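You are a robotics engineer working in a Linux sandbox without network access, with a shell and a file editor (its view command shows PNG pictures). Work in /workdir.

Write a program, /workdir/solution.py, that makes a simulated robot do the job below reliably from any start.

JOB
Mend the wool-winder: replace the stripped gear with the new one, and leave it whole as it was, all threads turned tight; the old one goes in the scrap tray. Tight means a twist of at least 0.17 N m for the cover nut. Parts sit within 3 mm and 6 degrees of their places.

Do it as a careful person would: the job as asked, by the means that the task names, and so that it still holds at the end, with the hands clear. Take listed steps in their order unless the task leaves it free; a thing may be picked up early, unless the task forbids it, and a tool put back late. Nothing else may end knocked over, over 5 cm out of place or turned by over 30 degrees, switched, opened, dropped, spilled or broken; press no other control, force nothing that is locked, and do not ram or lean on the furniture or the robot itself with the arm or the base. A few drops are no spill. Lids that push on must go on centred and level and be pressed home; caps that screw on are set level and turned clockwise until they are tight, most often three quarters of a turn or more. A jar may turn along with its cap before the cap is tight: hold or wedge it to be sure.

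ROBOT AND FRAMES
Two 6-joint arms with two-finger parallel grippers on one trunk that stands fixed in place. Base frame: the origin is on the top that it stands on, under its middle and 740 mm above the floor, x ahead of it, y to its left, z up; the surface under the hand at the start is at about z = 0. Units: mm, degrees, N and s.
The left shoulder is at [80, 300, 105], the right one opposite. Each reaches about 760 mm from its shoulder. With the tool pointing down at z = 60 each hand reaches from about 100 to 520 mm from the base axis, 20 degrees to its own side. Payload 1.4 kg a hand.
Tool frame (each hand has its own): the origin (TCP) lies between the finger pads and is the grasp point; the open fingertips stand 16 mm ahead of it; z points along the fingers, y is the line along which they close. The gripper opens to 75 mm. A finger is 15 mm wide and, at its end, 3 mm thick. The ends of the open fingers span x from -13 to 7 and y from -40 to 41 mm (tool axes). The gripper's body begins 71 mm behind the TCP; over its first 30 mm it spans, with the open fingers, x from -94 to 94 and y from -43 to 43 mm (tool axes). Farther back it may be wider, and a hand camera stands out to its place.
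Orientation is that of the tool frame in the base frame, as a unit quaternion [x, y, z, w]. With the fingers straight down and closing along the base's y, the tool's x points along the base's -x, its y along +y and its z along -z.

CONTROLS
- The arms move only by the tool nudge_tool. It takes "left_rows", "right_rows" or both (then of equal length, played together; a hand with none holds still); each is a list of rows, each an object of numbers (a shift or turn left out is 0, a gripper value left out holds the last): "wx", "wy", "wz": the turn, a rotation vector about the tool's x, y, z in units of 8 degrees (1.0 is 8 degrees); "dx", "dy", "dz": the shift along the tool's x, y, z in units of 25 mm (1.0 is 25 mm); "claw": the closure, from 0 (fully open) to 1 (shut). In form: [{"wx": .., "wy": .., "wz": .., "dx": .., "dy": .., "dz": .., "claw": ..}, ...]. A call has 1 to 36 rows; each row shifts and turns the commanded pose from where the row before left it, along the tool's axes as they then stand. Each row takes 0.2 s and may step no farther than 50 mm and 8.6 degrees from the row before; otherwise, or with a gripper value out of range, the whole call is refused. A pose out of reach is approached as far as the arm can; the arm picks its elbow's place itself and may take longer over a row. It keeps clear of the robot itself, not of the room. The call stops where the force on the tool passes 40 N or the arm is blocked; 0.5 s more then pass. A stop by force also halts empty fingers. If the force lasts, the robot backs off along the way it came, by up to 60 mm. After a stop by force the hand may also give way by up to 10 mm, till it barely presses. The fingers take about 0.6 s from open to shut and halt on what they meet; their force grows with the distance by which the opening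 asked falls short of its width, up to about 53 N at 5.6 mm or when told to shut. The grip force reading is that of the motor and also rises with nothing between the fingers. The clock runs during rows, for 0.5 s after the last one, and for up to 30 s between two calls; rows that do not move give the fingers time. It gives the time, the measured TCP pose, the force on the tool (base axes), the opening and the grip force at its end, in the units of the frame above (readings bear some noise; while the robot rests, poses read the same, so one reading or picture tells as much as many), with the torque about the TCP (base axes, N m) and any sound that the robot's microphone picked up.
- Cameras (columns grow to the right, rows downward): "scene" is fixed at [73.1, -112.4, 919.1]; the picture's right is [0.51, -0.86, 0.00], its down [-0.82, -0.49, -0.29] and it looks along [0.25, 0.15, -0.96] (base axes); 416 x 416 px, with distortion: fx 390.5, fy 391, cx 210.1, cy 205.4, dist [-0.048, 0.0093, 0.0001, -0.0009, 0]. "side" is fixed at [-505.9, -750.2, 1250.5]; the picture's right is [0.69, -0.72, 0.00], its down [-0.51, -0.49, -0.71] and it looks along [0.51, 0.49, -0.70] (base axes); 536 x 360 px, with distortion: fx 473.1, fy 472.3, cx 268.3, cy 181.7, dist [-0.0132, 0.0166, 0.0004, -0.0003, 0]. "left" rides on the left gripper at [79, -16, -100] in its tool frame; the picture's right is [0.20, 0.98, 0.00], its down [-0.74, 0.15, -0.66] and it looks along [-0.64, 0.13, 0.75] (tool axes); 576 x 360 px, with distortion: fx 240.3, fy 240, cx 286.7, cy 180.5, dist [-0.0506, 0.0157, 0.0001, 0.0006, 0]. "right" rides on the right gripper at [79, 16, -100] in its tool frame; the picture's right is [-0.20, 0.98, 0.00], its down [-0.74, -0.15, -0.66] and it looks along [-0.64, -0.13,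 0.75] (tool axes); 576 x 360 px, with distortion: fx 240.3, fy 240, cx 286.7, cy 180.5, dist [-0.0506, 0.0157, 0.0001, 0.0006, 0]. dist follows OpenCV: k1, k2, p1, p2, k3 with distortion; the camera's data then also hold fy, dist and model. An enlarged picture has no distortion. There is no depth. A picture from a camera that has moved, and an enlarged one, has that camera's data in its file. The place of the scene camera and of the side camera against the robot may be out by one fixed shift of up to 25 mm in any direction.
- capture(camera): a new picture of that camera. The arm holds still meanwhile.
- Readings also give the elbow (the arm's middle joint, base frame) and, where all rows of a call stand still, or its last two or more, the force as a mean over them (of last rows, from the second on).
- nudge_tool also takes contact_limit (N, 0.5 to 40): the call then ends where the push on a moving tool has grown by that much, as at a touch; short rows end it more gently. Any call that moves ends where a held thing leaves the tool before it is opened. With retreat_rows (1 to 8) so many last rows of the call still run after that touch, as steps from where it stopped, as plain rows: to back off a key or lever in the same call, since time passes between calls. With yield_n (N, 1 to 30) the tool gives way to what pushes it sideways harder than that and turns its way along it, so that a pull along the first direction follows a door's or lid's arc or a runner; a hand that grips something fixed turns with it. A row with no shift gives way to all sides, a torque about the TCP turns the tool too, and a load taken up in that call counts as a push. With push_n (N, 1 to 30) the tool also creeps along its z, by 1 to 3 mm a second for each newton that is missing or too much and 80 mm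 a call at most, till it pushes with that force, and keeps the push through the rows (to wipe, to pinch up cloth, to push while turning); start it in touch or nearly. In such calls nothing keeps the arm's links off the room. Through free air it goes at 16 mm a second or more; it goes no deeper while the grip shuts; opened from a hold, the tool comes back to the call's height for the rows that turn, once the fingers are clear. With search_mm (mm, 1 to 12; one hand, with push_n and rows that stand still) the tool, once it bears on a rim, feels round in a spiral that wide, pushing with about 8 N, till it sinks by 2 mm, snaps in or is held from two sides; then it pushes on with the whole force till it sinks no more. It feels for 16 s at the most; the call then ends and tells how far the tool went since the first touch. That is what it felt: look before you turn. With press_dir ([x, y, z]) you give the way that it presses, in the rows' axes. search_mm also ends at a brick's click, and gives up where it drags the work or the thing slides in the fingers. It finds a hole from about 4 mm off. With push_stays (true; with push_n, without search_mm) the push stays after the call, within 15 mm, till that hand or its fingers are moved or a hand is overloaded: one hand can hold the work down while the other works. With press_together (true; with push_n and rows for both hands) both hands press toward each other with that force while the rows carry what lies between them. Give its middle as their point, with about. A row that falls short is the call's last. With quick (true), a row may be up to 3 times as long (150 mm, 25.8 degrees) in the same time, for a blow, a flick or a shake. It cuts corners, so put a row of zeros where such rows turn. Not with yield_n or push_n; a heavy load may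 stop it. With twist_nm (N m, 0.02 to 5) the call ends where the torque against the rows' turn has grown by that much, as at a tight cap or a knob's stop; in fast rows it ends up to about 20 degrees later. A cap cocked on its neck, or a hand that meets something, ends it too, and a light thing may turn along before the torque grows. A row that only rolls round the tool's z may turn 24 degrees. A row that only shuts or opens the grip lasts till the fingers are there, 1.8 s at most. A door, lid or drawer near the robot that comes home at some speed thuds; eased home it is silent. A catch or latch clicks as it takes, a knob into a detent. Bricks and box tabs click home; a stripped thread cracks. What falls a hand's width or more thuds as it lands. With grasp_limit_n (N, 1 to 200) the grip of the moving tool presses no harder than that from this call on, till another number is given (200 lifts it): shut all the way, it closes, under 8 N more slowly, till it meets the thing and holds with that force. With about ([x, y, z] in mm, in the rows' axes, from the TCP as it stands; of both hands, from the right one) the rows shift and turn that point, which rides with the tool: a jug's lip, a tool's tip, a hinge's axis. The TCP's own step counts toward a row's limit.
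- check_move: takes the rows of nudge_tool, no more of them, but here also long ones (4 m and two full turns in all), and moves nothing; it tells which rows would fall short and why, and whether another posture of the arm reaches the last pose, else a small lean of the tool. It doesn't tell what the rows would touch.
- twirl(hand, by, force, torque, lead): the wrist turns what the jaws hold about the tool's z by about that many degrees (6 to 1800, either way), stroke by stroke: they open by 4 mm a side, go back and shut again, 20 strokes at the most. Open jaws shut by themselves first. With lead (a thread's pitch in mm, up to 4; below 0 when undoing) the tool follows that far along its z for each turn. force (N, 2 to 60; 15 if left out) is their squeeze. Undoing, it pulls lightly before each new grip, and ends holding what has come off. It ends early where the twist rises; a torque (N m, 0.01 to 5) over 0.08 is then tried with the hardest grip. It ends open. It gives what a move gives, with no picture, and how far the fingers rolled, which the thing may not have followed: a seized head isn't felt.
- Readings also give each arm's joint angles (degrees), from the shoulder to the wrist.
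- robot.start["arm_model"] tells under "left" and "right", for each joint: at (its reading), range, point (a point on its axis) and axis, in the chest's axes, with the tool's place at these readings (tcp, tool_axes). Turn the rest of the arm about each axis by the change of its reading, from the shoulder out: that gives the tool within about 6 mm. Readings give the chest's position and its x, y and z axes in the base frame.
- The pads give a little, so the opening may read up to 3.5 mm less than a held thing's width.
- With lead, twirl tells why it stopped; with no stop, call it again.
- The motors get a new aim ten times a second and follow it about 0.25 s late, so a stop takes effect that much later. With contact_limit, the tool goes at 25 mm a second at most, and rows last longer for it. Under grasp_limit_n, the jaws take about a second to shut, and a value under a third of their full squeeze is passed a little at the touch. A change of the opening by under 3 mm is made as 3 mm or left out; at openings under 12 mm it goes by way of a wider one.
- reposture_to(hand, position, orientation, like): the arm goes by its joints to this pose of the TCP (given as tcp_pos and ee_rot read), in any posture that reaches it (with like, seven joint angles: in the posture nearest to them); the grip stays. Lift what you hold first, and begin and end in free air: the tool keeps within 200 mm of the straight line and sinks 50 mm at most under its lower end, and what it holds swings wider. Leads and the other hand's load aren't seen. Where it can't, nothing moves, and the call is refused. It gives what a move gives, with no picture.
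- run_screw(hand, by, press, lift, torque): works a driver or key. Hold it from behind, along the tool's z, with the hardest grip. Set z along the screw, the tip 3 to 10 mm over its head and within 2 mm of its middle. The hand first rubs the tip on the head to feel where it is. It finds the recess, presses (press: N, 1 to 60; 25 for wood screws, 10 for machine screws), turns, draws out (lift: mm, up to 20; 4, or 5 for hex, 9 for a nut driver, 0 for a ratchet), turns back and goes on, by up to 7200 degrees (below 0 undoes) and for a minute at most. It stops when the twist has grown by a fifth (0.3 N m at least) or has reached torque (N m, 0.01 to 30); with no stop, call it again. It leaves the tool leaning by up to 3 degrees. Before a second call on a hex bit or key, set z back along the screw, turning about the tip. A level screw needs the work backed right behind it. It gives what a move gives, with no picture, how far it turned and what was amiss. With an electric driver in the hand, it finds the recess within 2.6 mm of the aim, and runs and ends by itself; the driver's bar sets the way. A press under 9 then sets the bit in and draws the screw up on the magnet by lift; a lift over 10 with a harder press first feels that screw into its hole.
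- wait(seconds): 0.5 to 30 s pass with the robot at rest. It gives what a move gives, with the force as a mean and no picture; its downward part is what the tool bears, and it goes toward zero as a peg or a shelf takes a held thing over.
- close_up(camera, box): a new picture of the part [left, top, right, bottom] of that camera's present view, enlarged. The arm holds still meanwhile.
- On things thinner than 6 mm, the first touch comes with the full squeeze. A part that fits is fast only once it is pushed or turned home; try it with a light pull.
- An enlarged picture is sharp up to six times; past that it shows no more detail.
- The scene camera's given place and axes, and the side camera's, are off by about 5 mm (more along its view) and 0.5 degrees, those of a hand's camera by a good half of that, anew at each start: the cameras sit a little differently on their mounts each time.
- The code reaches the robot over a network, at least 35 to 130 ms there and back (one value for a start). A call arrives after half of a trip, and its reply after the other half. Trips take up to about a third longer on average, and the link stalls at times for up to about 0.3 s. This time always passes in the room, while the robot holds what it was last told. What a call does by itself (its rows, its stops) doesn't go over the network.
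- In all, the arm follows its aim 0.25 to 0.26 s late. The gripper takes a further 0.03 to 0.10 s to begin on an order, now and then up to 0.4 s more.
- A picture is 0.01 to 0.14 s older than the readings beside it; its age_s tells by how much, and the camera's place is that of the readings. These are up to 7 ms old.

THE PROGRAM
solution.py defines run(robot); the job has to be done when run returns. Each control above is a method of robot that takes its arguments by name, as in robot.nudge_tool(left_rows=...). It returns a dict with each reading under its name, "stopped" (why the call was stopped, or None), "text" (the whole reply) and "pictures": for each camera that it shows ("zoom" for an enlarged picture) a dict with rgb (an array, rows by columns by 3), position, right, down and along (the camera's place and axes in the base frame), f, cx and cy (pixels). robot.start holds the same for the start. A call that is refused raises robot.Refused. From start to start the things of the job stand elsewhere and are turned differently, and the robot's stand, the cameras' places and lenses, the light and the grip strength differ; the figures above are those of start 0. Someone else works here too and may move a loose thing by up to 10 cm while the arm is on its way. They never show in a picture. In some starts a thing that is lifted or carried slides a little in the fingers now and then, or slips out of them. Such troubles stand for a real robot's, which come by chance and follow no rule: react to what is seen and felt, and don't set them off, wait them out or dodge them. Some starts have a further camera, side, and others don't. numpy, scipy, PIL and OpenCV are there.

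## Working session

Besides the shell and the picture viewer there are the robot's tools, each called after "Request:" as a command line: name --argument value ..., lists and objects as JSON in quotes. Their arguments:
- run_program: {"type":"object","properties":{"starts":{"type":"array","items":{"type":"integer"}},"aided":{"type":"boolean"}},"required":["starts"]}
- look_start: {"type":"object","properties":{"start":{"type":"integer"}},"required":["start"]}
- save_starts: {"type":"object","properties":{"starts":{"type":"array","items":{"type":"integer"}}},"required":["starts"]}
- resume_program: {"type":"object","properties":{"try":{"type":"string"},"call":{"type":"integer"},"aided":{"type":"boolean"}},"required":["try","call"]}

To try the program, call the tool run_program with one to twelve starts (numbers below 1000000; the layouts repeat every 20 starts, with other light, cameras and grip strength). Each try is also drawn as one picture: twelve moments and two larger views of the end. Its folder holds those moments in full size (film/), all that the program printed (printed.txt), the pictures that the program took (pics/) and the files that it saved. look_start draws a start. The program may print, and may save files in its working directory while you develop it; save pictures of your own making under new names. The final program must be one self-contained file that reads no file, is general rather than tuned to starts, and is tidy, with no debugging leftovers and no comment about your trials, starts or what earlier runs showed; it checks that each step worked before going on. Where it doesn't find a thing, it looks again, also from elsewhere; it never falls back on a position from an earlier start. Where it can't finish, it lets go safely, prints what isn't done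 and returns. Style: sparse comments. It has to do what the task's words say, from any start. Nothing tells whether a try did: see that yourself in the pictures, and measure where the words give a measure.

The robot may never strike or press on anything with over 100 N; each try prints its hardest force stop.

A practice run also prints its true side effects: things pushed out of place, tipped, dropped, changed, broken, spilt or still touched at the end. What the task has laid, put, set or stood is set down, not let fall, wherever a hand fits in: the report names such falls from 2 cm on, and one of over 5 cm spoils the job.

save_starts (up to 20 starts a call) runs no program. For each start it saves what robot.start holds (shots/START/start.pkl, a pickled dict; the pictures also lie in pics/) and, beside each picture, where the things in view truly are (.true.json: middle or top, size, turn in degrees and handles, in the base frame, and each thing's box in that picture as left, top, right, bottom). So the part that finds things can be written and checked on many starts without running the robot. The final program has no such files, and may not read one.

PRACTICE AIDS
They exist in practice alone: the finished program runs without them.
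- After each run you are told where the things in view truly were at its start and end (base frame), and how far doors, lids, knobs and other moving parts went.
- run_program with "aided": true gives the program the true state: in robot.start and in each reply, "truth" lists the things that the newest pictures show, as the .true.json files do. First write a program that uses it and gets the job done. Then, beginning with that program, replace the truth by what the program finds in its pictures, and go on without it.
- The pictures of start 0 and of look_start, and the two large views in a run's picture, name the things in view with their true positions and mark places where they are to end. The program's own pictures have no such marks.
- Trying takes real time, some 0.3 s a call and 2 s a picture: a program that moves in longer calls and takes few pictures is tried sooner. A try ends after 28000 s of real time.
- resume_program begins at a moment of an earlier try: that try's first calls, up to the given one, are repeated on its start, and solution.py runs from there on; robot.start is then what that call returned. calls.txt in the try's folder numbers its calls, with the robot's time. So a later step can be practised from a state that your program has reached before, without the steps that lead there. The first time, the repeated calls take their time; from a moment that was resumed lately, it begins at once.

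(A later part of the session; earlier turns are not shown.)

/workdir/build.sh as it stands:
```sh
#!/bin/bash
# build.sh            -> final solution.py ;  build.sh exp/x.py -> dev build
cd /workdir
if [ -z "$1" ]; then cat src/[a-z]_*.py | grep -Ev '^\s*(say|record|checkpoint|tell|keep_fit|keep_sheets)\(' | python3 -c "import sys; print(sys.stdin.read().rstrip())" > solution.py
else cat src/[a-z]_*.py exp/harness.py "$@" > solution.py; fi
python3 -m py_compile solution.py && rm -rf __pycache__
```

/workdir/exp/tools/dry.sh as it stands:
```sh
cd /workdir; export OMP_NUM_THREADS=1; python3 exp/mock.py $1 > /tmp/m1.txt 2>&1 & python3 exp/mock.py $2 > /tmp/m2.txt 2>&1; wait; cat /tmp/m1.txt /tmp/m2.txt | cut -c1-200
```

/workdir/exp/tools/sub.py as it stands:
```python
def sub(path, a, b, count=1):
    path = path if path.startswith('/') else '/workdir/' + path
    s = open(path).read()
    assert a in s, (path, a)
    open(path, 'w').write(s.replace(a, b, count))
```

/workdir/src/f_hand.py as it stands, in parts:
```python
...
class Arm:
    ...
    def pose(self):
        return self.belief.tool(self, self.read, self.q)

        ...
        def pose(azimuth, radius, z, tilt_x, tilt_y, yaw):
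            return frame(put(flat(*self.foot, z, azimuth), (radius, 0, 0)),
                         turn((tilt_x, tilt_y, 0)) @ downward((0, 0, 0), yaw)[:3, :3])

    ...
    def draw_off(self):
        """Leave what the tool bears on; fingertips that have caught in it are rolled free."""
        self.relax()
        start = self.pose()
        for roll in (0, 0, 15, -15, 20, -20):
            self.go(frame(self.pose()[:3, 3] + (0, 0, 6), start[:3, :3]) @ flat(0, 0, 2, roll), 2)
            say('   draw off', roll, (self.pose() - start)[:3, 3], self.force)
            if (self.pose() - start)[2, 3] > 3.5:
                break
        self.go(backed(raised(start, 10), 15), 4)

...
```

```bash
cd /workdir; python3 - <<'E'
exec(open('/tmp/sub.py').read())
sub('src/f_hand.py',"self.pose()[:3, 3] + (0, 0, 6), start","self.pose()[:3, 3] + (0, 0, 8), start")
E
./build.sh; python3 /tmp/lint.py solution.py; awk 'length>120' solution.py | wc -l; wc -l solution.py; grep -n "say(\|tell(\|brief(\|time\.\|open(\|pickle\|__import__" solution.py; timeout 560 bash /tmp/dry.sh "0 2 4 6 8 10 12 14 16 18" "1 3 5 7 9 11 13 15 17 19"
```

```text
unused var edges step
unused var best score
unused attr set()
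undefined set()
0
2097 solution.py
0 calls 574 t 1084 cpu 28 cone(370,372) wheel(250,338) nut(393,288) nut(416,215) cover(270,98) gear(232,-22) gear(373,-235)
    high {'conec': 68, 'wheelh': 76, 'nutc': 86, 'coverc': 70, 'gears': 67, 'gearn': 68} foot 167
     take the cone off right clearance 1.3 at (374.4 44.8 35.4 yaw -1.6 tilt 40.0)(374.8 45.9 41.0 yaw -1.6 tilt 40.0)['base']
2 calls 510 t 1035 cpu 29 cone(226,244) wheel(418,264) nut(323,290) nut(212,124) cover(379,61) gear(269,-69) gear(196,-122)
    high {'conec': 84, 'wheelh': 68, 'nutc': 68, 'coverc': 109, 'gears': 106, 'gearn': 107} foot 151
4 calls 546 t 1050 cpu 25 cone(202,34) wheel(230,263) nut(187,117) nut(404,89) cover(339,231) gear(241,-49) gear(161,-187)
    high {'conec': 68, 'wheelh': 76, 'nutc': 68, 'coverc': 70, 'gears': 67, 'gearn': 68} foot 132
     take the cone off right clearance 1.4 at (338.9 -37.8 35.4 yaw -5.9 tilt 40.0)(339.4 -36.8 41.0 yaw -5.9 tilt 40.0)['base']
6 calls 510 t 1025 cpu 26 cone(379,326) wheel(235,326) nut(223,242) nut(223,38) cover(343,194) gear(259,-34) gear(377,-281)
    high {'conec': 68, 'wheelh': 76, 'nutc': 68, 'coverc': 70, 'gears': 67, 'gearn': 68} foot 150
     take the cone off right clearance 1.2 at (371.0 -21.5 35.6 yaw 17.8 tilt 40.0)(371.1 -20.3 41.2 yaw 17.8 tilt 40.0)['base']
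8 calls 561 t 1054 cpu 28 cone(231,321) wheel(224,57) nut(210,140) nut(403,120) cover(352,275) gear(237,-39) gear(371,-249)
    high {'conec': 92, 'wheelh': 68, 'nutc': 68, 'coverc': 70, 'gears': 67, 'gearn': 68} foot 148
     take the cone off right clearance 1.3 at (336.1 -12.2 35.4 yaw -2.9 tilt 40.0)(336.5 -11.2 41.0 yaw -2.9 tilt 40.0)['base']
10 calls 534 t 1038 cpu 28 cone(207,63) wheel(396,333) nut(239,290) nut(277,25) cover(345,239) gear(216,-21) gear(354,-224)
    high {'conec': 68, 'wheelh': 68, 'nutc': 68, 'coverc': 70, 'gears': 67, 'gearn': 68} foot 167
12 calls 489 t 1022 cpu 28 cone(232,386) wheel(328,388) nut(257,327) nut(334,4) cover(247,182) gear(250,14) gear(352,-218)
    high {'conec': 92, 'wheelh': 76, 'nutc': 102, 'coverc': 70, 'gears': 67, 'gearn': 68} foot 167
     take the cone off right clearance 1.4 at (325.2 66.6 35.1 yaw -20.4 tilt 40.0)(325.8 67.6 40.8 yaw -20.4 tilt 40.0)['base']
14 calls 474 t 1036 cpu 29 cone(262,148) wheel(310,220) nut(394,196) nut(202,-104) cover(334,-32) gear(202,88) gear(223,-379)
    high {'conec': 68, 'wheelh': 76, 'nutc': 110, 'coverc': 109, 'gears': 67, 'gearn': 111} foot 162
16 calls 561 t 1056 cpu 26 cone(260,344) wheel(346,327) nut(377,246) nut(394,187) cover(232,112) gear(294,-51) gear(247,-243)
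    high {'conec': 68, 'wheelh': 68, 'nutc': 70, 'coverc': 70, 'gears': 67, 'gearn': 68} foot 148
     take the cone off right clearance 1.3 at (357.3 15.8 35.4 yaw -2.5 tilt 40.0)(357.7 16.9 41.0 yaw -2.5 tilt 40.0)['base']
18 calls 453 t 996 cpu 28 cone(335,402) wheel(217,372) nut(400,93) nut(368,19) cover(260,242) gear(310,-32) gear(225,-170)
    high {'conec': 92, 'wheelh': 76, 'nutc': 132, 'coverc': 70, 'gears': 67, 'gearn': 108} foot 145
1 calls 437 t 977 cpu 27 cone(230,354) wheel(327,413) nut(398,363) nut(213,55) cover(346,124) gear(356,4) gear(363,-159)
    high {'conec': 68, 'wheelh': 76, 'nutc': 110, 'coverc': 110, 'gears': 67, 'gearn': 68} foot 153
3 calls 546 t 1067 cpu 30 cone(231,314) wheel(397,260) nut(314,287) nut(404,104) cover(223,98) gear(217,-70) gear(237,-188)
    high {'conec': 92, 'wheelh': 68, 'nutc': 68, 'coverc': 70, 'gears': 67, 'gearn': 68} foot 146
     take the cone off right clearance 1.5 at (298.4 -18.5 35.1 yaw -24.6 tilt 40.0)(299.2 -17.7 40.8 yaw -24.6 tilt 40.0)['base']
     take the hand whee hands 7
     take the hand whee hands 6
     take the hand whee right clearance 1.4 at (299.7 17.5 75.9 yaw 153.0 tilt 50.0)(300.1 18.8 81.8 yaw 153.0 tilt 50.0)['cover nut']
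5 calls 533 t 1038 cpu 26 cone(234,378) wheel(330,366) nut(234,282) nut(174,18) cover(318,210) gear(174,78) gear(330,-229)
    high {'conec': 68, 'wheelh': 68, 'nutc': 68, 'coverc': 70, 'gears': 67, 'gearn': 68} foot 156
7 calls 546 t 1060 cpu 29 cone(312,47) wheel(318,132) nut(395,65) nut(387,4) cover(277,201) gear(329,-24) gear(204,-367)
    high {'conec': 68, 'wheelh': 68, 'nutc': 78, 'coverc': 70, 'gears': 67, 'gearn': 68} foot 100
     take the cone off right clearance 1.4 at (224.6 -98.6 35.1 yaw -23.3 tilt 40.0)(225.3 -97.7 40.8 yaw -23.3 tilt 40.0)['base']
9 calls 510 t 1039 cpu 29 cone(360,12) wheel(364,468) nut(253,388) nut(277,39) cover(368,228) gear(227,-19) gear(166,-118)
    high {'conec': 107, 'wheelh': 76, 'nutc': 94, 'coverc': 70, 'gears': 107, 'gearn': 107} foot 191
11 calls 458 t 993 cpu 28 cone(228,270) wheel(321,403) nut(383,320) nut(205,197) cover(339,92) gear(221,-30) gear(324,-255)
    high {'conec': 68, 'wheelh': 76, 'nutc': 68, 'coverc': 110, 'gears': 107, 'gearn': 68} foot 146
13 calls 521 t 1039 cpu 31 cone(353,13) wheel(364,363) nut(292,370) nut(255,30) cover(315,203) gear(260,-41) gear(373,-257)
    high {'conec': 76, 'wheelh': 68, 'nutc': 110, 'coverc': 70, 'gears': 106, 'gearn': 108} foot 142
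15 calls 666 t 1152 cpu 28 cone(355,-5) wheel(201,396) nut(363,296) nut(380,201) cover(308,197) gear(236,-35) gear(371,-324)
    high {'conec': 107, 'wheelh': 76, 'nutc': 68, 'coverc': 70, 'gears': 107, 'gearn': 107} foot 123
     take the cone off right clearance 1.4 at (238.0 44.1 35.1 yaw -11.7 tilt 40.0)(238.5 45.2 40.8 yaw -11.7 tilt 40.0)['base']
     take the hand whee right clearance 1.5 at (234.2 79.7 75.9 yaw 165.4 tilt 50.0)(234.3 81.0 81.8 yaw 165.4 tilt 50.0)['cover nut']
17 calls 509 t 1028 cpu 26 cone(205,201) wheel(397,181) nut(384,252) nut(194,129) cover(352,24) gear(222,-86) gear(310,-340)
    high {'conec': 68, 'wheelh': 68, 'nutc': 68, 'coverc': 109, 'gears': 106, 'gearn': 68} foot 151
19 calls 574 t 1086 cpu 28 cone(361,248) wheel(264,282) nut(422,189) nut(423,93) cover(255,102) gear(246,-54) gear(172,7)
    high {'conec': 99, 'wheelh': 76, 'nutc': 70, 'coverc': 70, 'gears': 67, 'gearn': 68} foot 178
```

```bash
cd /workdir; ./build.sh; cp solution.py /tmp/final_025.py; cp -r src /tmp/src_025; df -h /workdir | tail -1; du -sh runs
```

```text
/dev/vda        252G   15G   68G  18% /
13G	runs
```

Request:
run_program --starts '[60,61,62,63,64,65,66,67,68,69,70,71]'

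```text
start 60: the program ran to its end; ended at 1580 s after 1075 calls; force stops 0; side effects: none; picture: runs/025_start60/film.png
truly, at the start (base frame, mm): winder base middle [337.0, 159.0, 52.0], turned -67.0 degrees; gear cover middle [331.0, 173.0, 48.0], turned -67.0 degrees; drive gear middle [317.0, 207.0, 38.0], turned -67.0 degrees; new gear middle [222.0, -159.0, 15.0], turned -103.0 degrees; cover nut middle [296.0, 257.0, 53.0], turned -67.0 degrees; cover nut middle [367.0, 89.0, 53.0], turned -67.0 degrees; hand wheel middle [317.0, 207.0, 65.0], turned -67.0 degrees; winding cone middle [346.0, 138.0, 84.0], turned -56.0 degrees; scrap top [373.0, -235.0, 10.0], turned -91.0 degrees; scrap tray middle [373.0, -235.0, 17.0], turned -91.0 degrees; project board middle [317.0, 61.0, 3.0], turned -91.0 degrees; winder leaflet middle [579.0, 29.0, 133.0], turned -91.0 degrees
truly, at the end (base frame, mm): winder base middle [338.0, 161.0, 52.0], turned -67.0 degrees; gear cover middle [332.0, 175.0, 48.0], turned -67.0 degrees; drive gear middle [317.0, 209.0, 38.0], turned -67.0 degrees; new gear middle [335.0, 167.0, 29.0], turned -90.0 degrees; cover nut middle [296.0, 258.0, 53.0], turned 155.0 degrees; cover nut middle [367.0, 91.0, 53.0], turned 174.0 degrees; hand wheel middle [317.0, 209.0, 65.0], turned -64.0 degrees; winding cone middle [346.0, 140.0, 84.0], turned -56.0 degrees; stripped gear middle [372.0, -236.0, 19.0], turned -46.0 degrees; scrap top [373.0, -235.0, 10.0], turned -91.0 degrees; scrap tray middle [373.0, -235.0, 17.0], turned -91.0 degrees

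start 61: the program ran to its end; ended at 1430 s after 996 calls; force stops 0; side effects: none; picture: runs/025_start61/film.png
truly, at the start (base frame, mm): winder base middle [296.0, 213.0, 52.0], turned -125.0 degrees; gear cover middle [304.0, 225.0, 48.0], turned -125.0 degrees; drive gear middle [326.0, 256.0, 38.0], turned -125.0 degrees; new gear middle [249.0, -6.0, 15.0], turned 44.0 degrees; cover nut middle [357.0, 300.0, 53.0], turned -125.0 degrees; cover nut middle [252.0, 151.0, 53.0], turned -125.0 degrees; hand wheel middle [326.0, 256.0, 65.0], turned -125.0 degrees; winding cone middle [282.0, 194.0, 84.0], turned -114.0 degrees; scrap top [363.0, -159.0, 10.0], turned -91.0 degrees; scrap tray middle [363.0, -159.0, 17.0], turned -91.0 degrees; project board middle [310.0, 137.0, 3.0], turned -91.0 degrees; winder leaflet middle [580.0, 126.0, 133.0], turned -90.0 degrees
truly, at the end (base frame, mm): winder base middle [298.0, 215.0, 52.0], turned -125.0 degrees; gear cover middle [307.0, 227.0, 48.0], turned -126.0 degrees; drive gear middle [329.0, 257.0, 38.0], turned -126.0 degrees; new gear middle [302.0, 221.0, 29.0], turned 167.0 degrees; cover nut middle [360.0, 302.0, 53.0], turned 90.0 degrees; cover nut middle [254.0, 153.0, 53.0], turned 56.0 degrees; hand wheel middle [329.0, 257.0, 65.0], turned -124.0 degrees; winding cone middle [285.0, 196.0, 84.0], turned -115.0 degrees; stripped gear middle [361.0, -157.0, 19.0], turned 133.0 degrees; scrap top [363.0, -159.0, 10.0], turned -91.0 degrees; scrap tray middle [363.0, -159.0, 17.0], turned -91.0 degrees; project board middle [310.0, 138.0, 3.0], turned -91.0 degrees

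start 62: the program ran to its end; ended at 1529 s after 1089 calls; force stops 0; side effects: none; picture: runs/025_start62/film.png
truly, at the start (base frame, mm): winder base middle [298.0, 108.0, 52.0], turned -100.0 degrees; gear cover middle [301.0, 122.0, 48.0], turned -100.0 degrees; drive gear middle [307.0, 159.0, 38.0], turned -100.0 degrees; new gear middle [248.0, -284.0, 15.0], turned 46.0 degrees; cover nut middle [317.0, 212.0, 53.0], turned -100.0 degrees; cover nut middle [285.0, 33.0, 53.0], turned -100.0 degrees; hand wheel middle [307.0, 159.0, 65.0], turned -100.0 degrees; winding cone middle [294.0, 85.0, 84.0], turned -89.0 degrees; scrap top [196.0, -122.0, 10.0], turned 112.0 degrees; winder leaflet middle [583.0, -78.0, 133.0], turned -89.0 degrees; scrap tray middle [196.0, -122.0, 17.0], turned 112.0 degrees; project board middle [317.0, -46.0, 3.0], turned -91.0 degrees
truly, at the end (base frame, mm): winder base middle [296.0, 25.0, 52.0], turned -99.0 degrees; gear cover middle [298.0, 39.0, 48.0], turned -99.0 degrees; drive gear middle [304.0, 76.0, 38.0], turned -97.0 degrees; new gear middle [297.0, 32.0, 29.0], turned -136.0 degrees; cover nut middle [312.0, 130.0, 53.0], turned 124.0 degrees; cover nut middle [284.0, -50.0, 53.0], turned 116.0 degrees; hand wheel middle [304.0, 76.0, 65.0], turned -96.0 degrees; winding cone middle [292.0, 2.0, 84.0], turned -86.0 degrees; stripped gear middle [195.0, -125.0, 19.0], turned 134.0 degrees; scrap top [194.0, -124.0, 10.0], turned 114.0 degrees; scrap tray middle [194.0, -124.0, 17.0], turned 114.0 degrees
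Setback: the hand was stopped on its way

start 63: the program ran to its end; ended at 1522 s after 1051 calls; force stops 0; side effects: none; picture: runs/025_start63/film.png
truly, at the start (base frame, mm): winder base middle [302.0, 102.0, 52.0], turned -87.0 degrees; gear cover middle [302.0, 117.0, 48.0], turned -87.0 degrees; drive gear middle [300.0, 153.0, 38.0], turned -87.0 degrees; new gear middle [227.0, -291.0, 15.0], turned -127.0 degrees; cover nut middle [297.0, 207.0, 53.0], turned -87.0 degrees; cover nut middle [306.0, 26.0, 53.0], turned -87.0 degrees; hand wheel middle [300.0, 153.0, 65.0], turned -87.0 degrees; winding cone middle [303.0, 79.0, 84.0], turned -76.0 degrees; scrap top [237.0, -188.0, 10.0], turned 21.0 degrees; scrap tray middle [237.0, -188.0, 17.0], turned 21.0 degrees; winder leaflet middle [586.0, 65.0, 133.0], turned -90.0 degrees; project board middle [303.0, -25.0, 3.0], turned -92.0 degrees
truly, at the end (base frame, mm): winder base middle [300.0, 102.0, 52.0], turned -88.0 degrees; gear cover middle [299.0, 117.0, 48.0], turned -88.0 degrees; drive gear middle [298.0, 154.0, 38.0], turned -87.0 degrees; new gear middle [300.0, 109.0, 29.0], turned -21.0 degrees; cover nut middle [297.0, 208.0, 53.0], turned 127.0 degrees; cover nut middle [303.0, 26.0, 53.0], turned 131.0 degrees; hand wheel middle [298.0, 154.0, 65.0], turned -85.0 degrees; winding cone middle [301.0, 79.0, 84.0], turned -77.0 degrees; stripped gear middle [239.0, -188.0, 19.0], turned 104.0 degrees; scrap top [237.0, -188.0, 10.0], turned 21.0 degrees; scrap tray middle [237.0, -188.0, 17.0], turned 21.0 degrees

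start 64: the program ran to its end; ended at 1526 s after 1062 calls; force stops 0; side effects: none; picture: runs/025_start64/film.png
truly, at the start (base frame, mm): winder base middle [304.0, 77.0, 52.0], turned -68.0 degrees; gear cover middle [299.0, 90.0, 48.0], turned -68.0 degrees; drive gear middle [285.0, 125.0, 38.0], turned -68.0 degrees; new gear middle [259.0, -200.0, 15.0], turned 26.0 degrees; spindle gear middle [313.0, 55.0, 38.0], turned -57.0 degrees; cover nut middle [265.0, 175.0, 53.0], turned -68.0 degrees; cover nut middle [333.0, 6.0, 53.0], turned -68.0 degrees; hand wheel middle [285.0, 125.0, 65.0], turned -68.0 degrees; winding cone middle [313.0, 55.0, 84.0], turned -57.0 degrees; stripped gear middle [302.0, 83.0, 29.0], turned -61.0 degrees; scrap top [162.0, -187.0, 10.0], turned 79.0 degrees; scrap tray middle [161.0, -187.0, 17.0], turned 79.0 degrees; project board middle [297.0, 61.0, 3.0], turned -88.0 degrees; winder leaflet middle [579.0, 48.0, 133.0], turned -91.0 degrees
truly, at the end (base frame, mm): winder base middle [305.0, 77.0, 52.0], turned -68.0 degrees; gear cover middle [299.0, 91.0, 48.0], turned -68.0 degrees; drive gear middle [285.0, 125.0, 38.0], turned -68.0 degrees; spindle gear middle [313.0, 55.0, 38.0], turned -57.0 degrees; cover nut middle [266.0, 175.0, 53.0], turned 146.0 degrees; cover nut middle [333.0, 6.0, 53.0], turned -154.0 degrees; hand wheel middle [285.0, 125.0, 65.0], turned -64.0 degrees; winding cone middle [313.0, 55.0, 84.0], turned -57.0 degrees; stripped gear middle [161.0, -187.0, 19.0], turned -77.0 degrees; scrap top [162.0, -187.0, 10.0], turned 79.0 degrees; scrap tray middle [161.0, -187.0, 17.0], turned 79.0 degrees

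start 65: the program ran to its end; ended at 1598 s after 1091 calls; force stops 0; side effects: none; picture: runs/025_start65/film.png
truly, at the start (base frame, mm): winder base middle [249.0, 110.0, 52.0], turned -73.0 degrees; gear cover middle [245.0, 125.0, 48.0], turned -73.0 degrees; drive gear middle [234.0, 160.0, 38.0], turned -73.0 degrees; new gear middle [202.0, -89.0, 15.0], turned 99.0 degrees; cover nut middle [218.0, 212.0, 53.0], turned -73.0 degrees; cover nut middle [271.0, 38.0, 53.0], turned -73.0 degrees; hand wheel middle [234.0, 160.0, 65.0], turned -73.0 degrees; winding cone middle [256.0, 88.0, 84.0], turned -62.0 degrees; scrap top [330.0, -229.0, 10.0], turned -90.0 degrees; scrap tray middle [330.0, -229.0, 17.0], turned -90.0 degrees; winder leaflet middle [534.0, 131.0, 133.0], turned -90.0 degrees; project board middle [270.0, 66.0, 3.0], turned -90.0 degrees
truly, at the end (base frame, mm): winder base middle [250.0, 112.0, 52.0], turned -74.0 degrees; gear cover middle [246.0, 127.0, 48.0], turned -74.0 degrees; drive gear middle [236.0, 162.0, 38.0], turned -73.0 degrees; new gear middle [248.0, 119.0, 29.0], turned 99.0 degrees; cover nut middle [221.0, 214.0, 53.0], turned 117.0 degrees; cover nut middle [272.0, 39.0, 53.0], turned 175.0 degrees; hand wheel middle [236.0, 162.0, 65.0], turned -71.0 degrees; winding cone middle [257.0, 90.0, 84.0], turned -63.0 degrees; stripped gear middle [334.0, -231.0, 19.0], turned -119.0 degrees; scrap top [330.0, -229.0, 10.0], turned -90.0 degrees; scrap tray middle [330.0, -229.0, 17.0], turned -90.0 degrees
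Setback: the hand was stopped on its way
Setback: the hand was stopped on its way
Setback: the hand was stopped on its way
Setback: the hand was stopped on its way

start 66: the program ran to its end; ended at 1438 s after 1005 calls; force stops 0; side effects: none; picture: runs/025_start66/film.png
truly, at the start (base frame, mm): winder base middle [309.0, 81.0, 52.0], turned -54.0 degrees; gear cover middle [301.0, 93.0, 48.0], turned -54.0 degrees; drive gear middle [279.0, 123.0, 38.0], turned -54.0 degrees; new gear middle [242.0, -216.0, 15.0], turned 160.0 degrees; cover nut middle [247.0, 167.0, 53.0], turned -54.0 degrees; cover nut middle [354.0, 20.0, 53.0], turned -54.0 degrees; hand wheel middle [279.0, 123.0, 65.0], turned -54.0 degrees; winding cone middle [323.0, 63.0, 84.0], turned -43.0 degrees; stripped gear middle [305.0, 87.0, 29.0], turned -47.0 degrees; scrap top [377.0, -281.0, 10.0], turned -90.0 degrees; scrap tray middle [377.0, -281.0, 17.0], turned -90.0 degrees; winder leaflet middle [579.0, 66.0, 133.0], turned -90.0 degrees; project board middle [319.0, 14.0, 3.0], turned -90.0 degrees
truly, at the end (base frame, mm): winder base middle [310.0, 82.0, 52.0], turned -54.0 degrees; gear cover middle [301.0, 95.0, 48.0], turned -54.0 degrees; drive gear middle [279.0, 125.0, 38.0], turned -54.0 degrees; new gear middle [306.0, 88.0, 29.0], turned -166.0 degrees; cover nut middle [248.0, 168.0, 53.0], turned 165.0 degrees; cover nut middle [354.0, 21.0, 53.0], turned -176.0 degrees; hand wheel middle [279.0, 125.0, 65.0], turned -51.0 degrees; winding cone middle [323.0, 63.0, 84.0], turned -42.0 degrees; stripped gear middle [378.0, -282.0, 19.0], turned -105.0 degrees; scrap top [377.0, -281.0, 10.0], turned -90.0 degrees; scrap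 tray middle [377.0, -281.0, 17.0], turned -90.0 degrees

start 67: the program ran to its end; ended at 1563 s after 1069 calls; force stops 0; side effects: none; picture: runs/025_start67/film.png
truly, at the start (base frame, mm): winder base middle [228.0, 22.0, 52.0], turned -87.0 degrees; gear cover middle [228.0, 37.0, 48.0], turned -87.0 degrees; drive gear middle [226.0, 74.0, 38.0], turned -87.0 degrees; new gear middle [176.0, -272.0, 15.0], turned -119.0 degrees; cover nut middle [224.0, 128.0, 53.0], turned -87.0 degrees; cover nut middle [232.0, -54.0, 53.0], turned -87.0 degrees; hand wheel middle [226.0, 74.0, 65.0], turned -87.0 degrees; winding cone middle [229.0, -1.0, 84.0], turned -76.0 degrees; scrap top [204.0, -367.0, 10.0], turned 92.0 degrees; winder leaflet middle [579.0, -178.0, 133.0], turned -89.0 degrees; scrap tray middle [204.0, -367.0, 17.0], turned 92.0 degrees; project board middle [300.0, -122.0, 3.0], turned -86.0 degrees
truly, at the end (base frame, mm): winder base middle [228.0, 22.0, 52.0], turned -87.0 degrees; gear cover middle [227.0, 37.0, 48.0], turned -88.0 degrees; drive gear middle [225.0, 74.0, 38.0], turned -87.0 degrees; new gear middle [228.0, 29.0, 29.0], turned -95.0 degrees; cover nut middle [223.0, 128.0, 53.0], turned 130.0 degrees; cover nut middle [232.0, -54.0, 53.0], turned -127.0 degrees; hand wheel middle [225.0, 74.0, 65.0], turned -90.0 degrees; winding cone middle [229.0, -1.0, 84.0], turned -76.0 degrees; stripped gear middle [206.0, -368.0, 19.0], turned -121.0 degrees; scrap top [204.0, -367.0, 10.0], turned 92.0 degrees; scrap tray middle [204.0, -367.0, 17.0], turned 92.0 degrees; project board middle [300.0, -122.0, 3.0], turned -86.0 degrees

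start 68: the program ran to its end; ended at 1587 s after 1156 calls; force stops 0; side effects: none; picture: runs/025_start68/film.png
truly, at the start (base frame, mm): winder base middle [314.0, 106.0, 52.0], turned -75.0 degrees; gear cover middle [310.0, 120.0, 48.0], turned -75.0 degrees; drive gear middle [300.0, 156.0, 38.0], turned -75.0 degrees; new gear middle [203.0, -116.0, 15.0], turned 76.0 degrees; cover nut middle [286.0, 208.0, 53.0], turned -75.0 degrees; cover nut middle [334.0, 32.0, 53.0], turned -75.0 degrees; hand wheel middle [300.0, 156.0, 65.0], turned -75.0 degrees; winding cone middle [320.0, 83.0, 84.0], turned -63.0 degrees; stripped gear middle [312.0, 112.0, 29.0], turned -67.0 degrees; scrap top [371.0, -249.0, 10.0], turned -89.0 degrees; scrap tray middle [371.0, -249.0, 17.0], turned -89.0 degrees; project board middle [308.0, 46.0, 3.0], turned -89.0 degrees; winder leaflet middle [581.0, 39.0, 133.0], turned -91.0 degrees; puzzle frame middle [520.0, 30.0, -197.0], turned -90.0 degrees; project board middle [520.0, 30.0, -207.0], turned -90.0 degrees
truly, at the end (base frame, mm): winder base middle [312.0, 107.0, 52.0], turned -75.0 degrees; gear cover middle [308.0, 121.0, 48.0], turned -75.0 degrees; drive gear middle [299.0, 158.0, 38.0], turned -75.0 degrees; new gear middle [311.0, 114.0, 29.0], turned 127.0 degrees; cover nut middle [286.0, 210.0, 53.0], turned 126.0 degrees; cover nut middle [331.0, 34.0, 53.0], turned 132.0 degrees; hand wheel middle [299.0, 158.0, 65.0], turned -73.0 degrees; winding cone middle [318.0, 85.0, 84.0], turned -64.0 degrees; stripped gear middle [373.0, -251.0, 19.0], turned -89.0 degrees; scrap top [371.0, -249.0, 10.0], turned -89.0 degrees; scrap tray middle [371.0, -249.0, 17.0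], turned -89.0 degrees

start 69: the program ran to its end; ended at 1770 s after 1209 calls; force stops 0; side effects: none; picture: runs/025_start69/film.png
truly, at the start (base frame, mm): winder base middle [281.0, 212.0, 52.0], turned -89.0 degrees; gear cover middle [281.0, 227.0, 48.0], turned -89.0 degrees; drive gear middle [280.0, 264.0, 38.0], turned -89.0 degrees; new gear middle [264.0, -209.0, 15.0], turned -101.0 degrees; spindle gear middle [281.0, 189.0, 38.0], turned -78.0 degrees; cover nut middle [279.0, 318.0, 53.0], turned -89.0 degrees; cover nut middle [282.0, 136.0, 53.0], turned -89.0 degrees; hand wheel middle [280.0, 264.0, 65.0], turned -89.0 degrees; winding cone middle [281.0, 189.0, 84.0], turned -78.0 degrees; stripped gear middle [281.0, 219.0, 29.0], turned -81.0 degrees; scrap top [166.0, -118.0, 10.0], turned -113.0 degrees; winder leaflet middle [580.0, 130.0, 133.0], turned -90.0 degrees; project board middle [313.0, 38.0, 3.0], turned -92.0 degrees; scrap tray middle [166.0, -118.0, 17.0], turned -113.0 degrees
truly, at the end (base frame, mm): winder base middle [298.0, 111.0, 52.0], turned -89.0 degrees; gear cover middle [297.0, 126.0, 48.0], turned -89.0 degrees; drive gear middle [297.0, 163.0, 38.0], turned -90.0 degrees; new gear middle [298.0, 118.0, 29.0], turned 174.0 degrees; spindle gear middle [298.0, 88.0, 38.0], turned -86.0 degrees; cover nut middle [297.0, 217.0, 53.0], turned 122.0 degrees; cover nut middle [299.0, 35.0, 53.0], turned 109.0 degrees; hand wheel middle [297.0, 163.0, 65.0], turned -87.0 degrees; winding cone middle [298.0, 88.0, 84.0], turned -79.0 degrees; stripped gear middle [165.0, -117.0, 18.0], turned 134.0 degrees; scrap top [166.0, -118.0, 10.0], turned -113.0 degrees; scrap tray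 middle [165.0, -118.0, 17.0], turned -113.0 degrees
Setback: the hand was stopped on its way
Setback: the cover has slipped out

start 70: the program ran to its end; ended at 1506 s after 1055 calls; force stops 0; side effects: none; picture: runs/025_start70/film.png
truly, at the start (base frame, mm): winder base middle [305.0, 126.0, 52.0], turned -58.0 degrees; gear cover middle [297.0, 138.0, 48.0], turned -58.0 degrees; drive gear middle [277.0, 170.0, 38.0], turned -58.0 degrees; new gear middle [233.0, -146.0, 15.0], turned -19.0 degrees; cover nut middle [249.0, 216.0, 53.0], turned -58.0 degrees; cover nut middle [344.0, 61.0, 53.0], turned -58.0 degrees; hand wheel middle [277.0, 170.0, 65.0], turned -58.0 degrees; winding cone middle [317.0, 106.0, 84.0], turned -47.0 degrees; stripped gear middle [301.0, 132.0, 29.0], turned -51.0 degrees; scrap top [354.0, -224.0, 10.0], turned -92.0 degrees; scrap tray middle [354.0, -224.0, 17.0], turned -92.0 degrees; project board middle [303.0, 72.0, 3.0], turned -92.0 degrees; winder leaflet middle [580.0, -51.0, 133.0], turned -90.0 degrees
truly, at the end (base frame, mm): winder base middle [304.0, 126.0, 52.0], turned -59.0 degrees; gear cover middle [295.0, 139.0, 48.0], turned -59.0 degrees; drive gear middle [277.0, 170.0, 38.0], turned -59.0 degrees; new gear middle [300.0, 131.0, 29.0], turned -6.0 degrees; cover nut middle [249.0, 216.0, 53.0], turned 154.0 degrees; cover nut middle [343.0, 61.0, 53.0], turned 176.0 degrees; hand wheel middle [277.0, 170.0, 65.0], turned -56.0 degrees; winding cone middle [315.0, 106.0, 84.0], turned -47.0 degrees; stripped gear middle [358.0, -224.0, 19.0], turned -88.0 degrees; scrap top [354.0, -224.0, 10.0], turned -92.0 degrees; scrap tray middle [354.0, -224.0,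 17.0], turned -92.0 degrees

start 71: the program ran to its end; ended at 1411 s after 931 calls; force stops 0; side effects: none; picture: runs/025_start71/film.png
truly, at the start (base frame, mm): winder base middle [290.0, 166.0, 52.0], turned -124.0 degrees; gear cover middle [298.0, 178.0, 48.0], turned -124.0 degrees; drive gear middle [319.0, 209.0, 38.0], turned -124.0 degrees; new gear middle [211.0, -205.0, 15.0], turned -8.0 degrees; spindle gear middle [277.0, 147.0, 38.0], turned -113.0 degrees; cover nut middle [350.0, 254.0, 53.0], turned -124.0 degrees; cover nut middle [247.0, 103.0, 53.0], turned -124.0 degrees; hand wheel middle [319.0, 209.0, 65.0], turned -124.0 degrees; winding cone middle [277.0, 147.0, 84.0], turned -113.0 degrees; stripped gear middle [294.0, 172.0, 29.0], turned -117.0 degrees; scrap top [324.0, -255.0, 10.0], turned -153.0 degrees; scrap tray middle [324.0, -255.0, 17.0], turned -153.0 degrees; project board middle [305.0, -29.0, 3.0], turned -89.0 degrees; winder leaflet middle [574.0, -26.0, 133.0], turned -90.0 degrees
truly, at the end (base frame, mm): winder base middle [292.0, 166.0, 52.0], turned -124.0 degrees; gear cover middle [301.0, 178.0, 48.0], turned -125.0 degrees; drive gear middle [321.0, 208.0, 38.0], turned -125.0 degrees; new gear middle [296.0, 172.0, 29.0], turned 138.0 degrees; spindle gear middle [279.0, 147.0, 38.0], turned -114.0 degrees; cover nut middle [352.0, 253.0, 53.0], turned 90.0 degrees; cover nut middle [249.0, 103.0, 53.0], turned 98.0 degrees; hand wheel middle [321.0, 208.0, 65.0], turned -122.0 degrees; winding cone middle [279.0, 147.0, 84.0], turned -114.0 degrees; stripped gear middle [325.0, -256.0, 19.0], turned 87.0 degrees; scrap top [324.0, -255.0, 10.0], turned -153.0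 degrees; scrap tray middle [324.0, -255.0, 17.0], turned -153.0 degrees
```

```bash
cd /workdir; ls runs/025_start62; sed -n 128,152p runs/025_start62/calls.txt | cut -c1-160 | paste - - ; echo; sed -n 128,152p runs/025_start69/calls.txt | cut -c1-160 | paste - -; cat runs/025_start65/printed.txt; ls runs/025_start62/film; ls runs/025_start62/pics | head; python3 -c "
import json;print(json.load(open('runs/025_start62/pics/000_left.json')))"
```

```text
calls.txt
film
film.png
pics
printed.txt
solution.py
128 186.9 s nudge_tool	129 187.7 s nudge_tool
130 189.0 s nudge_tool	131 190.2 s nudge_tool
132 191.3 s nudge_tool	133 192.5 s nudge_tool
134 193.7 s nudge_tool	135 194.8 s nudge_tool
136 196.0 s nudge_tool	137 197.6 s nudge_tool
138 205.4 s nudge_tool	139 208.8 s nudge_tool
140 210.4 s nudge_tool	141 211.9 s nudge_tool
142 213.5 s nudge_tool	143 215.1 s nudge_tool
144 216.9 s nudge_tool	145 223.9 s nudge_tool
146 225.5 s nudge_tool	147 228.1 s nudge_tool
148 231.4 s nudge_tool	149 231.4 s close_up
150 232.5 s nudge_tool	151 238.8 s nudge_tool
152 240.2 s nudge_tool	

128 196.2 s nudge_tool	129 197.0 s nudge_tool
130 197.8 s nudge_tool	131 198.7 s nudge_tool
132 200.3 s nudge_tool	133 201.5 s nudge_tool
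134 202.7 s nudge_tool	135 203.9 s nudge_tool
136 205.2 s nudge_tool	137 206.4 s nudge_tool
138 208.0 s nudge_tool	139 215.9 s nudge_tool
140 220.2 s nudge_tool	141 221.9 s nudge_tool
142 223.5 s nudge_tool	143 225.2 s nudge_tool
144 226.8 s nudge_tool	145 228.6 s nudge_tool
146 236.0 s nudge_tool	147 237.6 s nudge_tool
148 240.2 s nudge_tool	149 241.2 s nudge_tool
150 244.2 s nudge_tool	151 244.3 s close_up
152 245.4 s nudge_tool	
Setback: the hand was stopped on its way
Setback: the hand was stopped on its way
Setback: the hand was stopped on its way
Setback: the hand was stopped on its way
00_0s.png
01_51s.png
02_91s.png
03_159s.png
04_231s.png
05_363s.png
06_510s.png
07_739s.png
08_872s.png
09_1082s.png
10_1270s.png
11_1529s.png
000_left.json
000_left.png
000_right.json
000_right.png
000_scene.json
000_scene.png
000_side.json
000_side.png
006_scene.json
006_scene.png
{'position': [317.9, 283.1, 233.9], 'right': [-0.2047, 0.9788, -0.0004], 'down': [0.7426, 0.1555, 0.6514], 'along': [0.6377, 0.1332, -0.7587], 'f': 240.3, 'cx': 286.7, 'cy': 180.5, 'fy': 240.0, 'dist': [-0.0506, 0.0157, 0.0001, 0.0006, 0], 'model': 'radial', 'age_s': 0.117}
```

View /workdir/runs/025_start62/film.png

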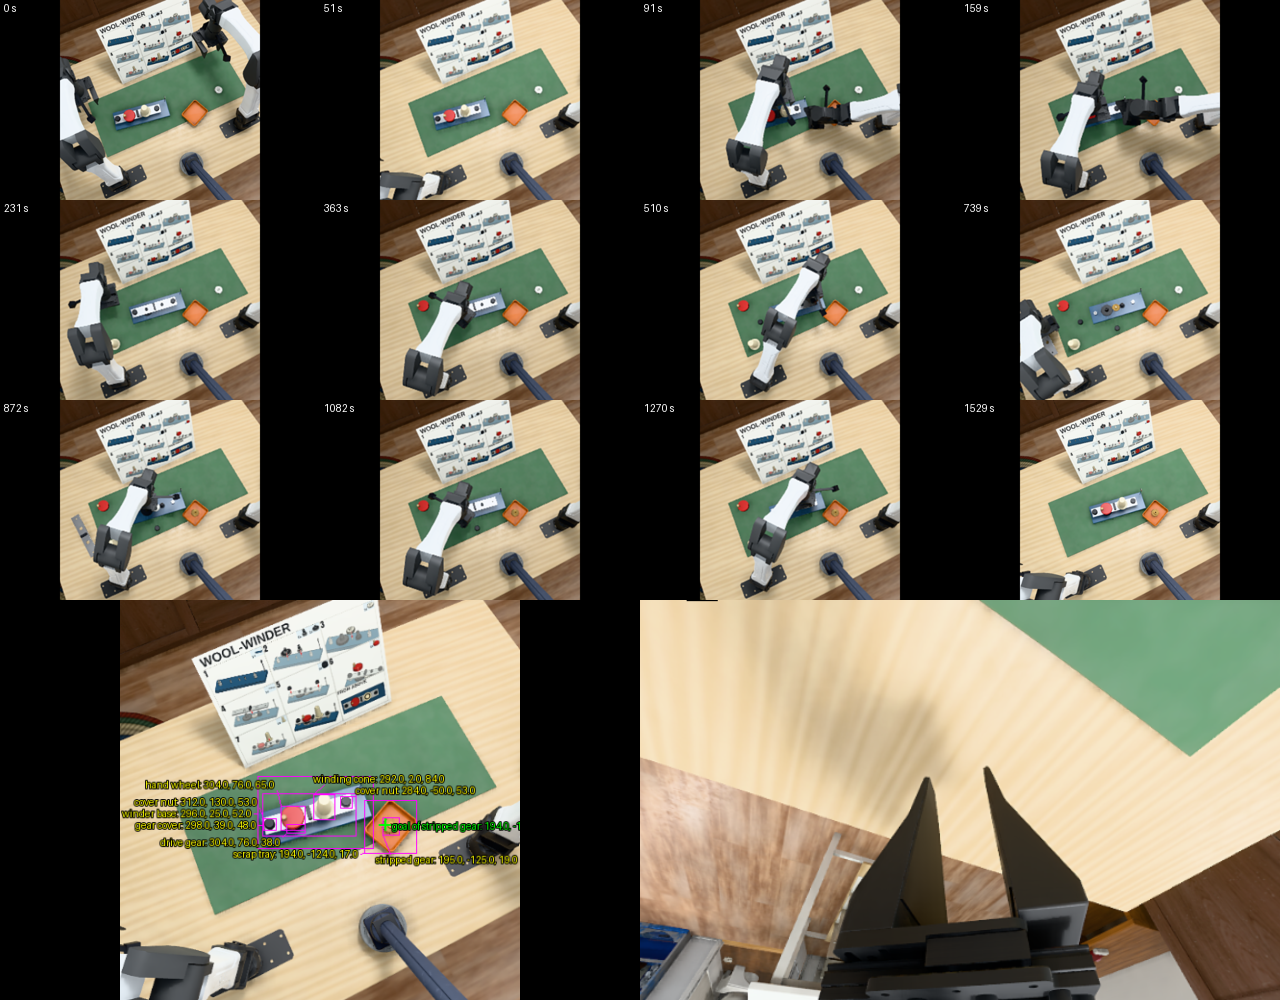

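```bash
cd /workdir; cat /tmp/hp.py; grep -h -B3 "check .* every" runs/020*/dev.txt | grep -c "hold"; grep -h -B1 "   check" runs/020*/dev.txt | grep -v "^--" | paste - - | awk '{print int($2), ($0 ~ /every/)}' | sort -n | uniq -c | paste - - - - - -
```

```text
import sys
sys.argv=sys.argv[:1]+[]
exec(open('/workdir/exp/mock.py').read())
for s in map(int,os.environ['S'].split()):
    job=mock_job(s); job.withdraw(); out=[]
    hp=job.hold_poses
    def spy(arm,spots,hands):
        f=hp(arm,spots,hands)
        if f:
            m,room,T,tip=f[0]; G=put(job.belief.winder(),skin_of(BASE[1:3],2)); G=G[G[:,2]>24]
            out.append('n%d merit %.2f room %.0f lean %.0f x%.0f guide %.0f'%(len(f),m,room,180-tilt_of(T),put(inv(job.belief.winder())@T,tip)[0],job.clearance(G,[T],0,most=40)))
        else: out.append('NONE')
        return f
    job.hold_poses=spy
    for what,step,*things in job.plan()[1:3]:
        try: step(*things)
        except Setback as e: out.append(str(e))
    print(s,out,job.robot.notes[:2]); sys.stdout.flush()
24
      2 27 1	      1 28 1	      6 29 1	      3 30 1	      5 31 1	      5 32 1
      2 33 1					
```

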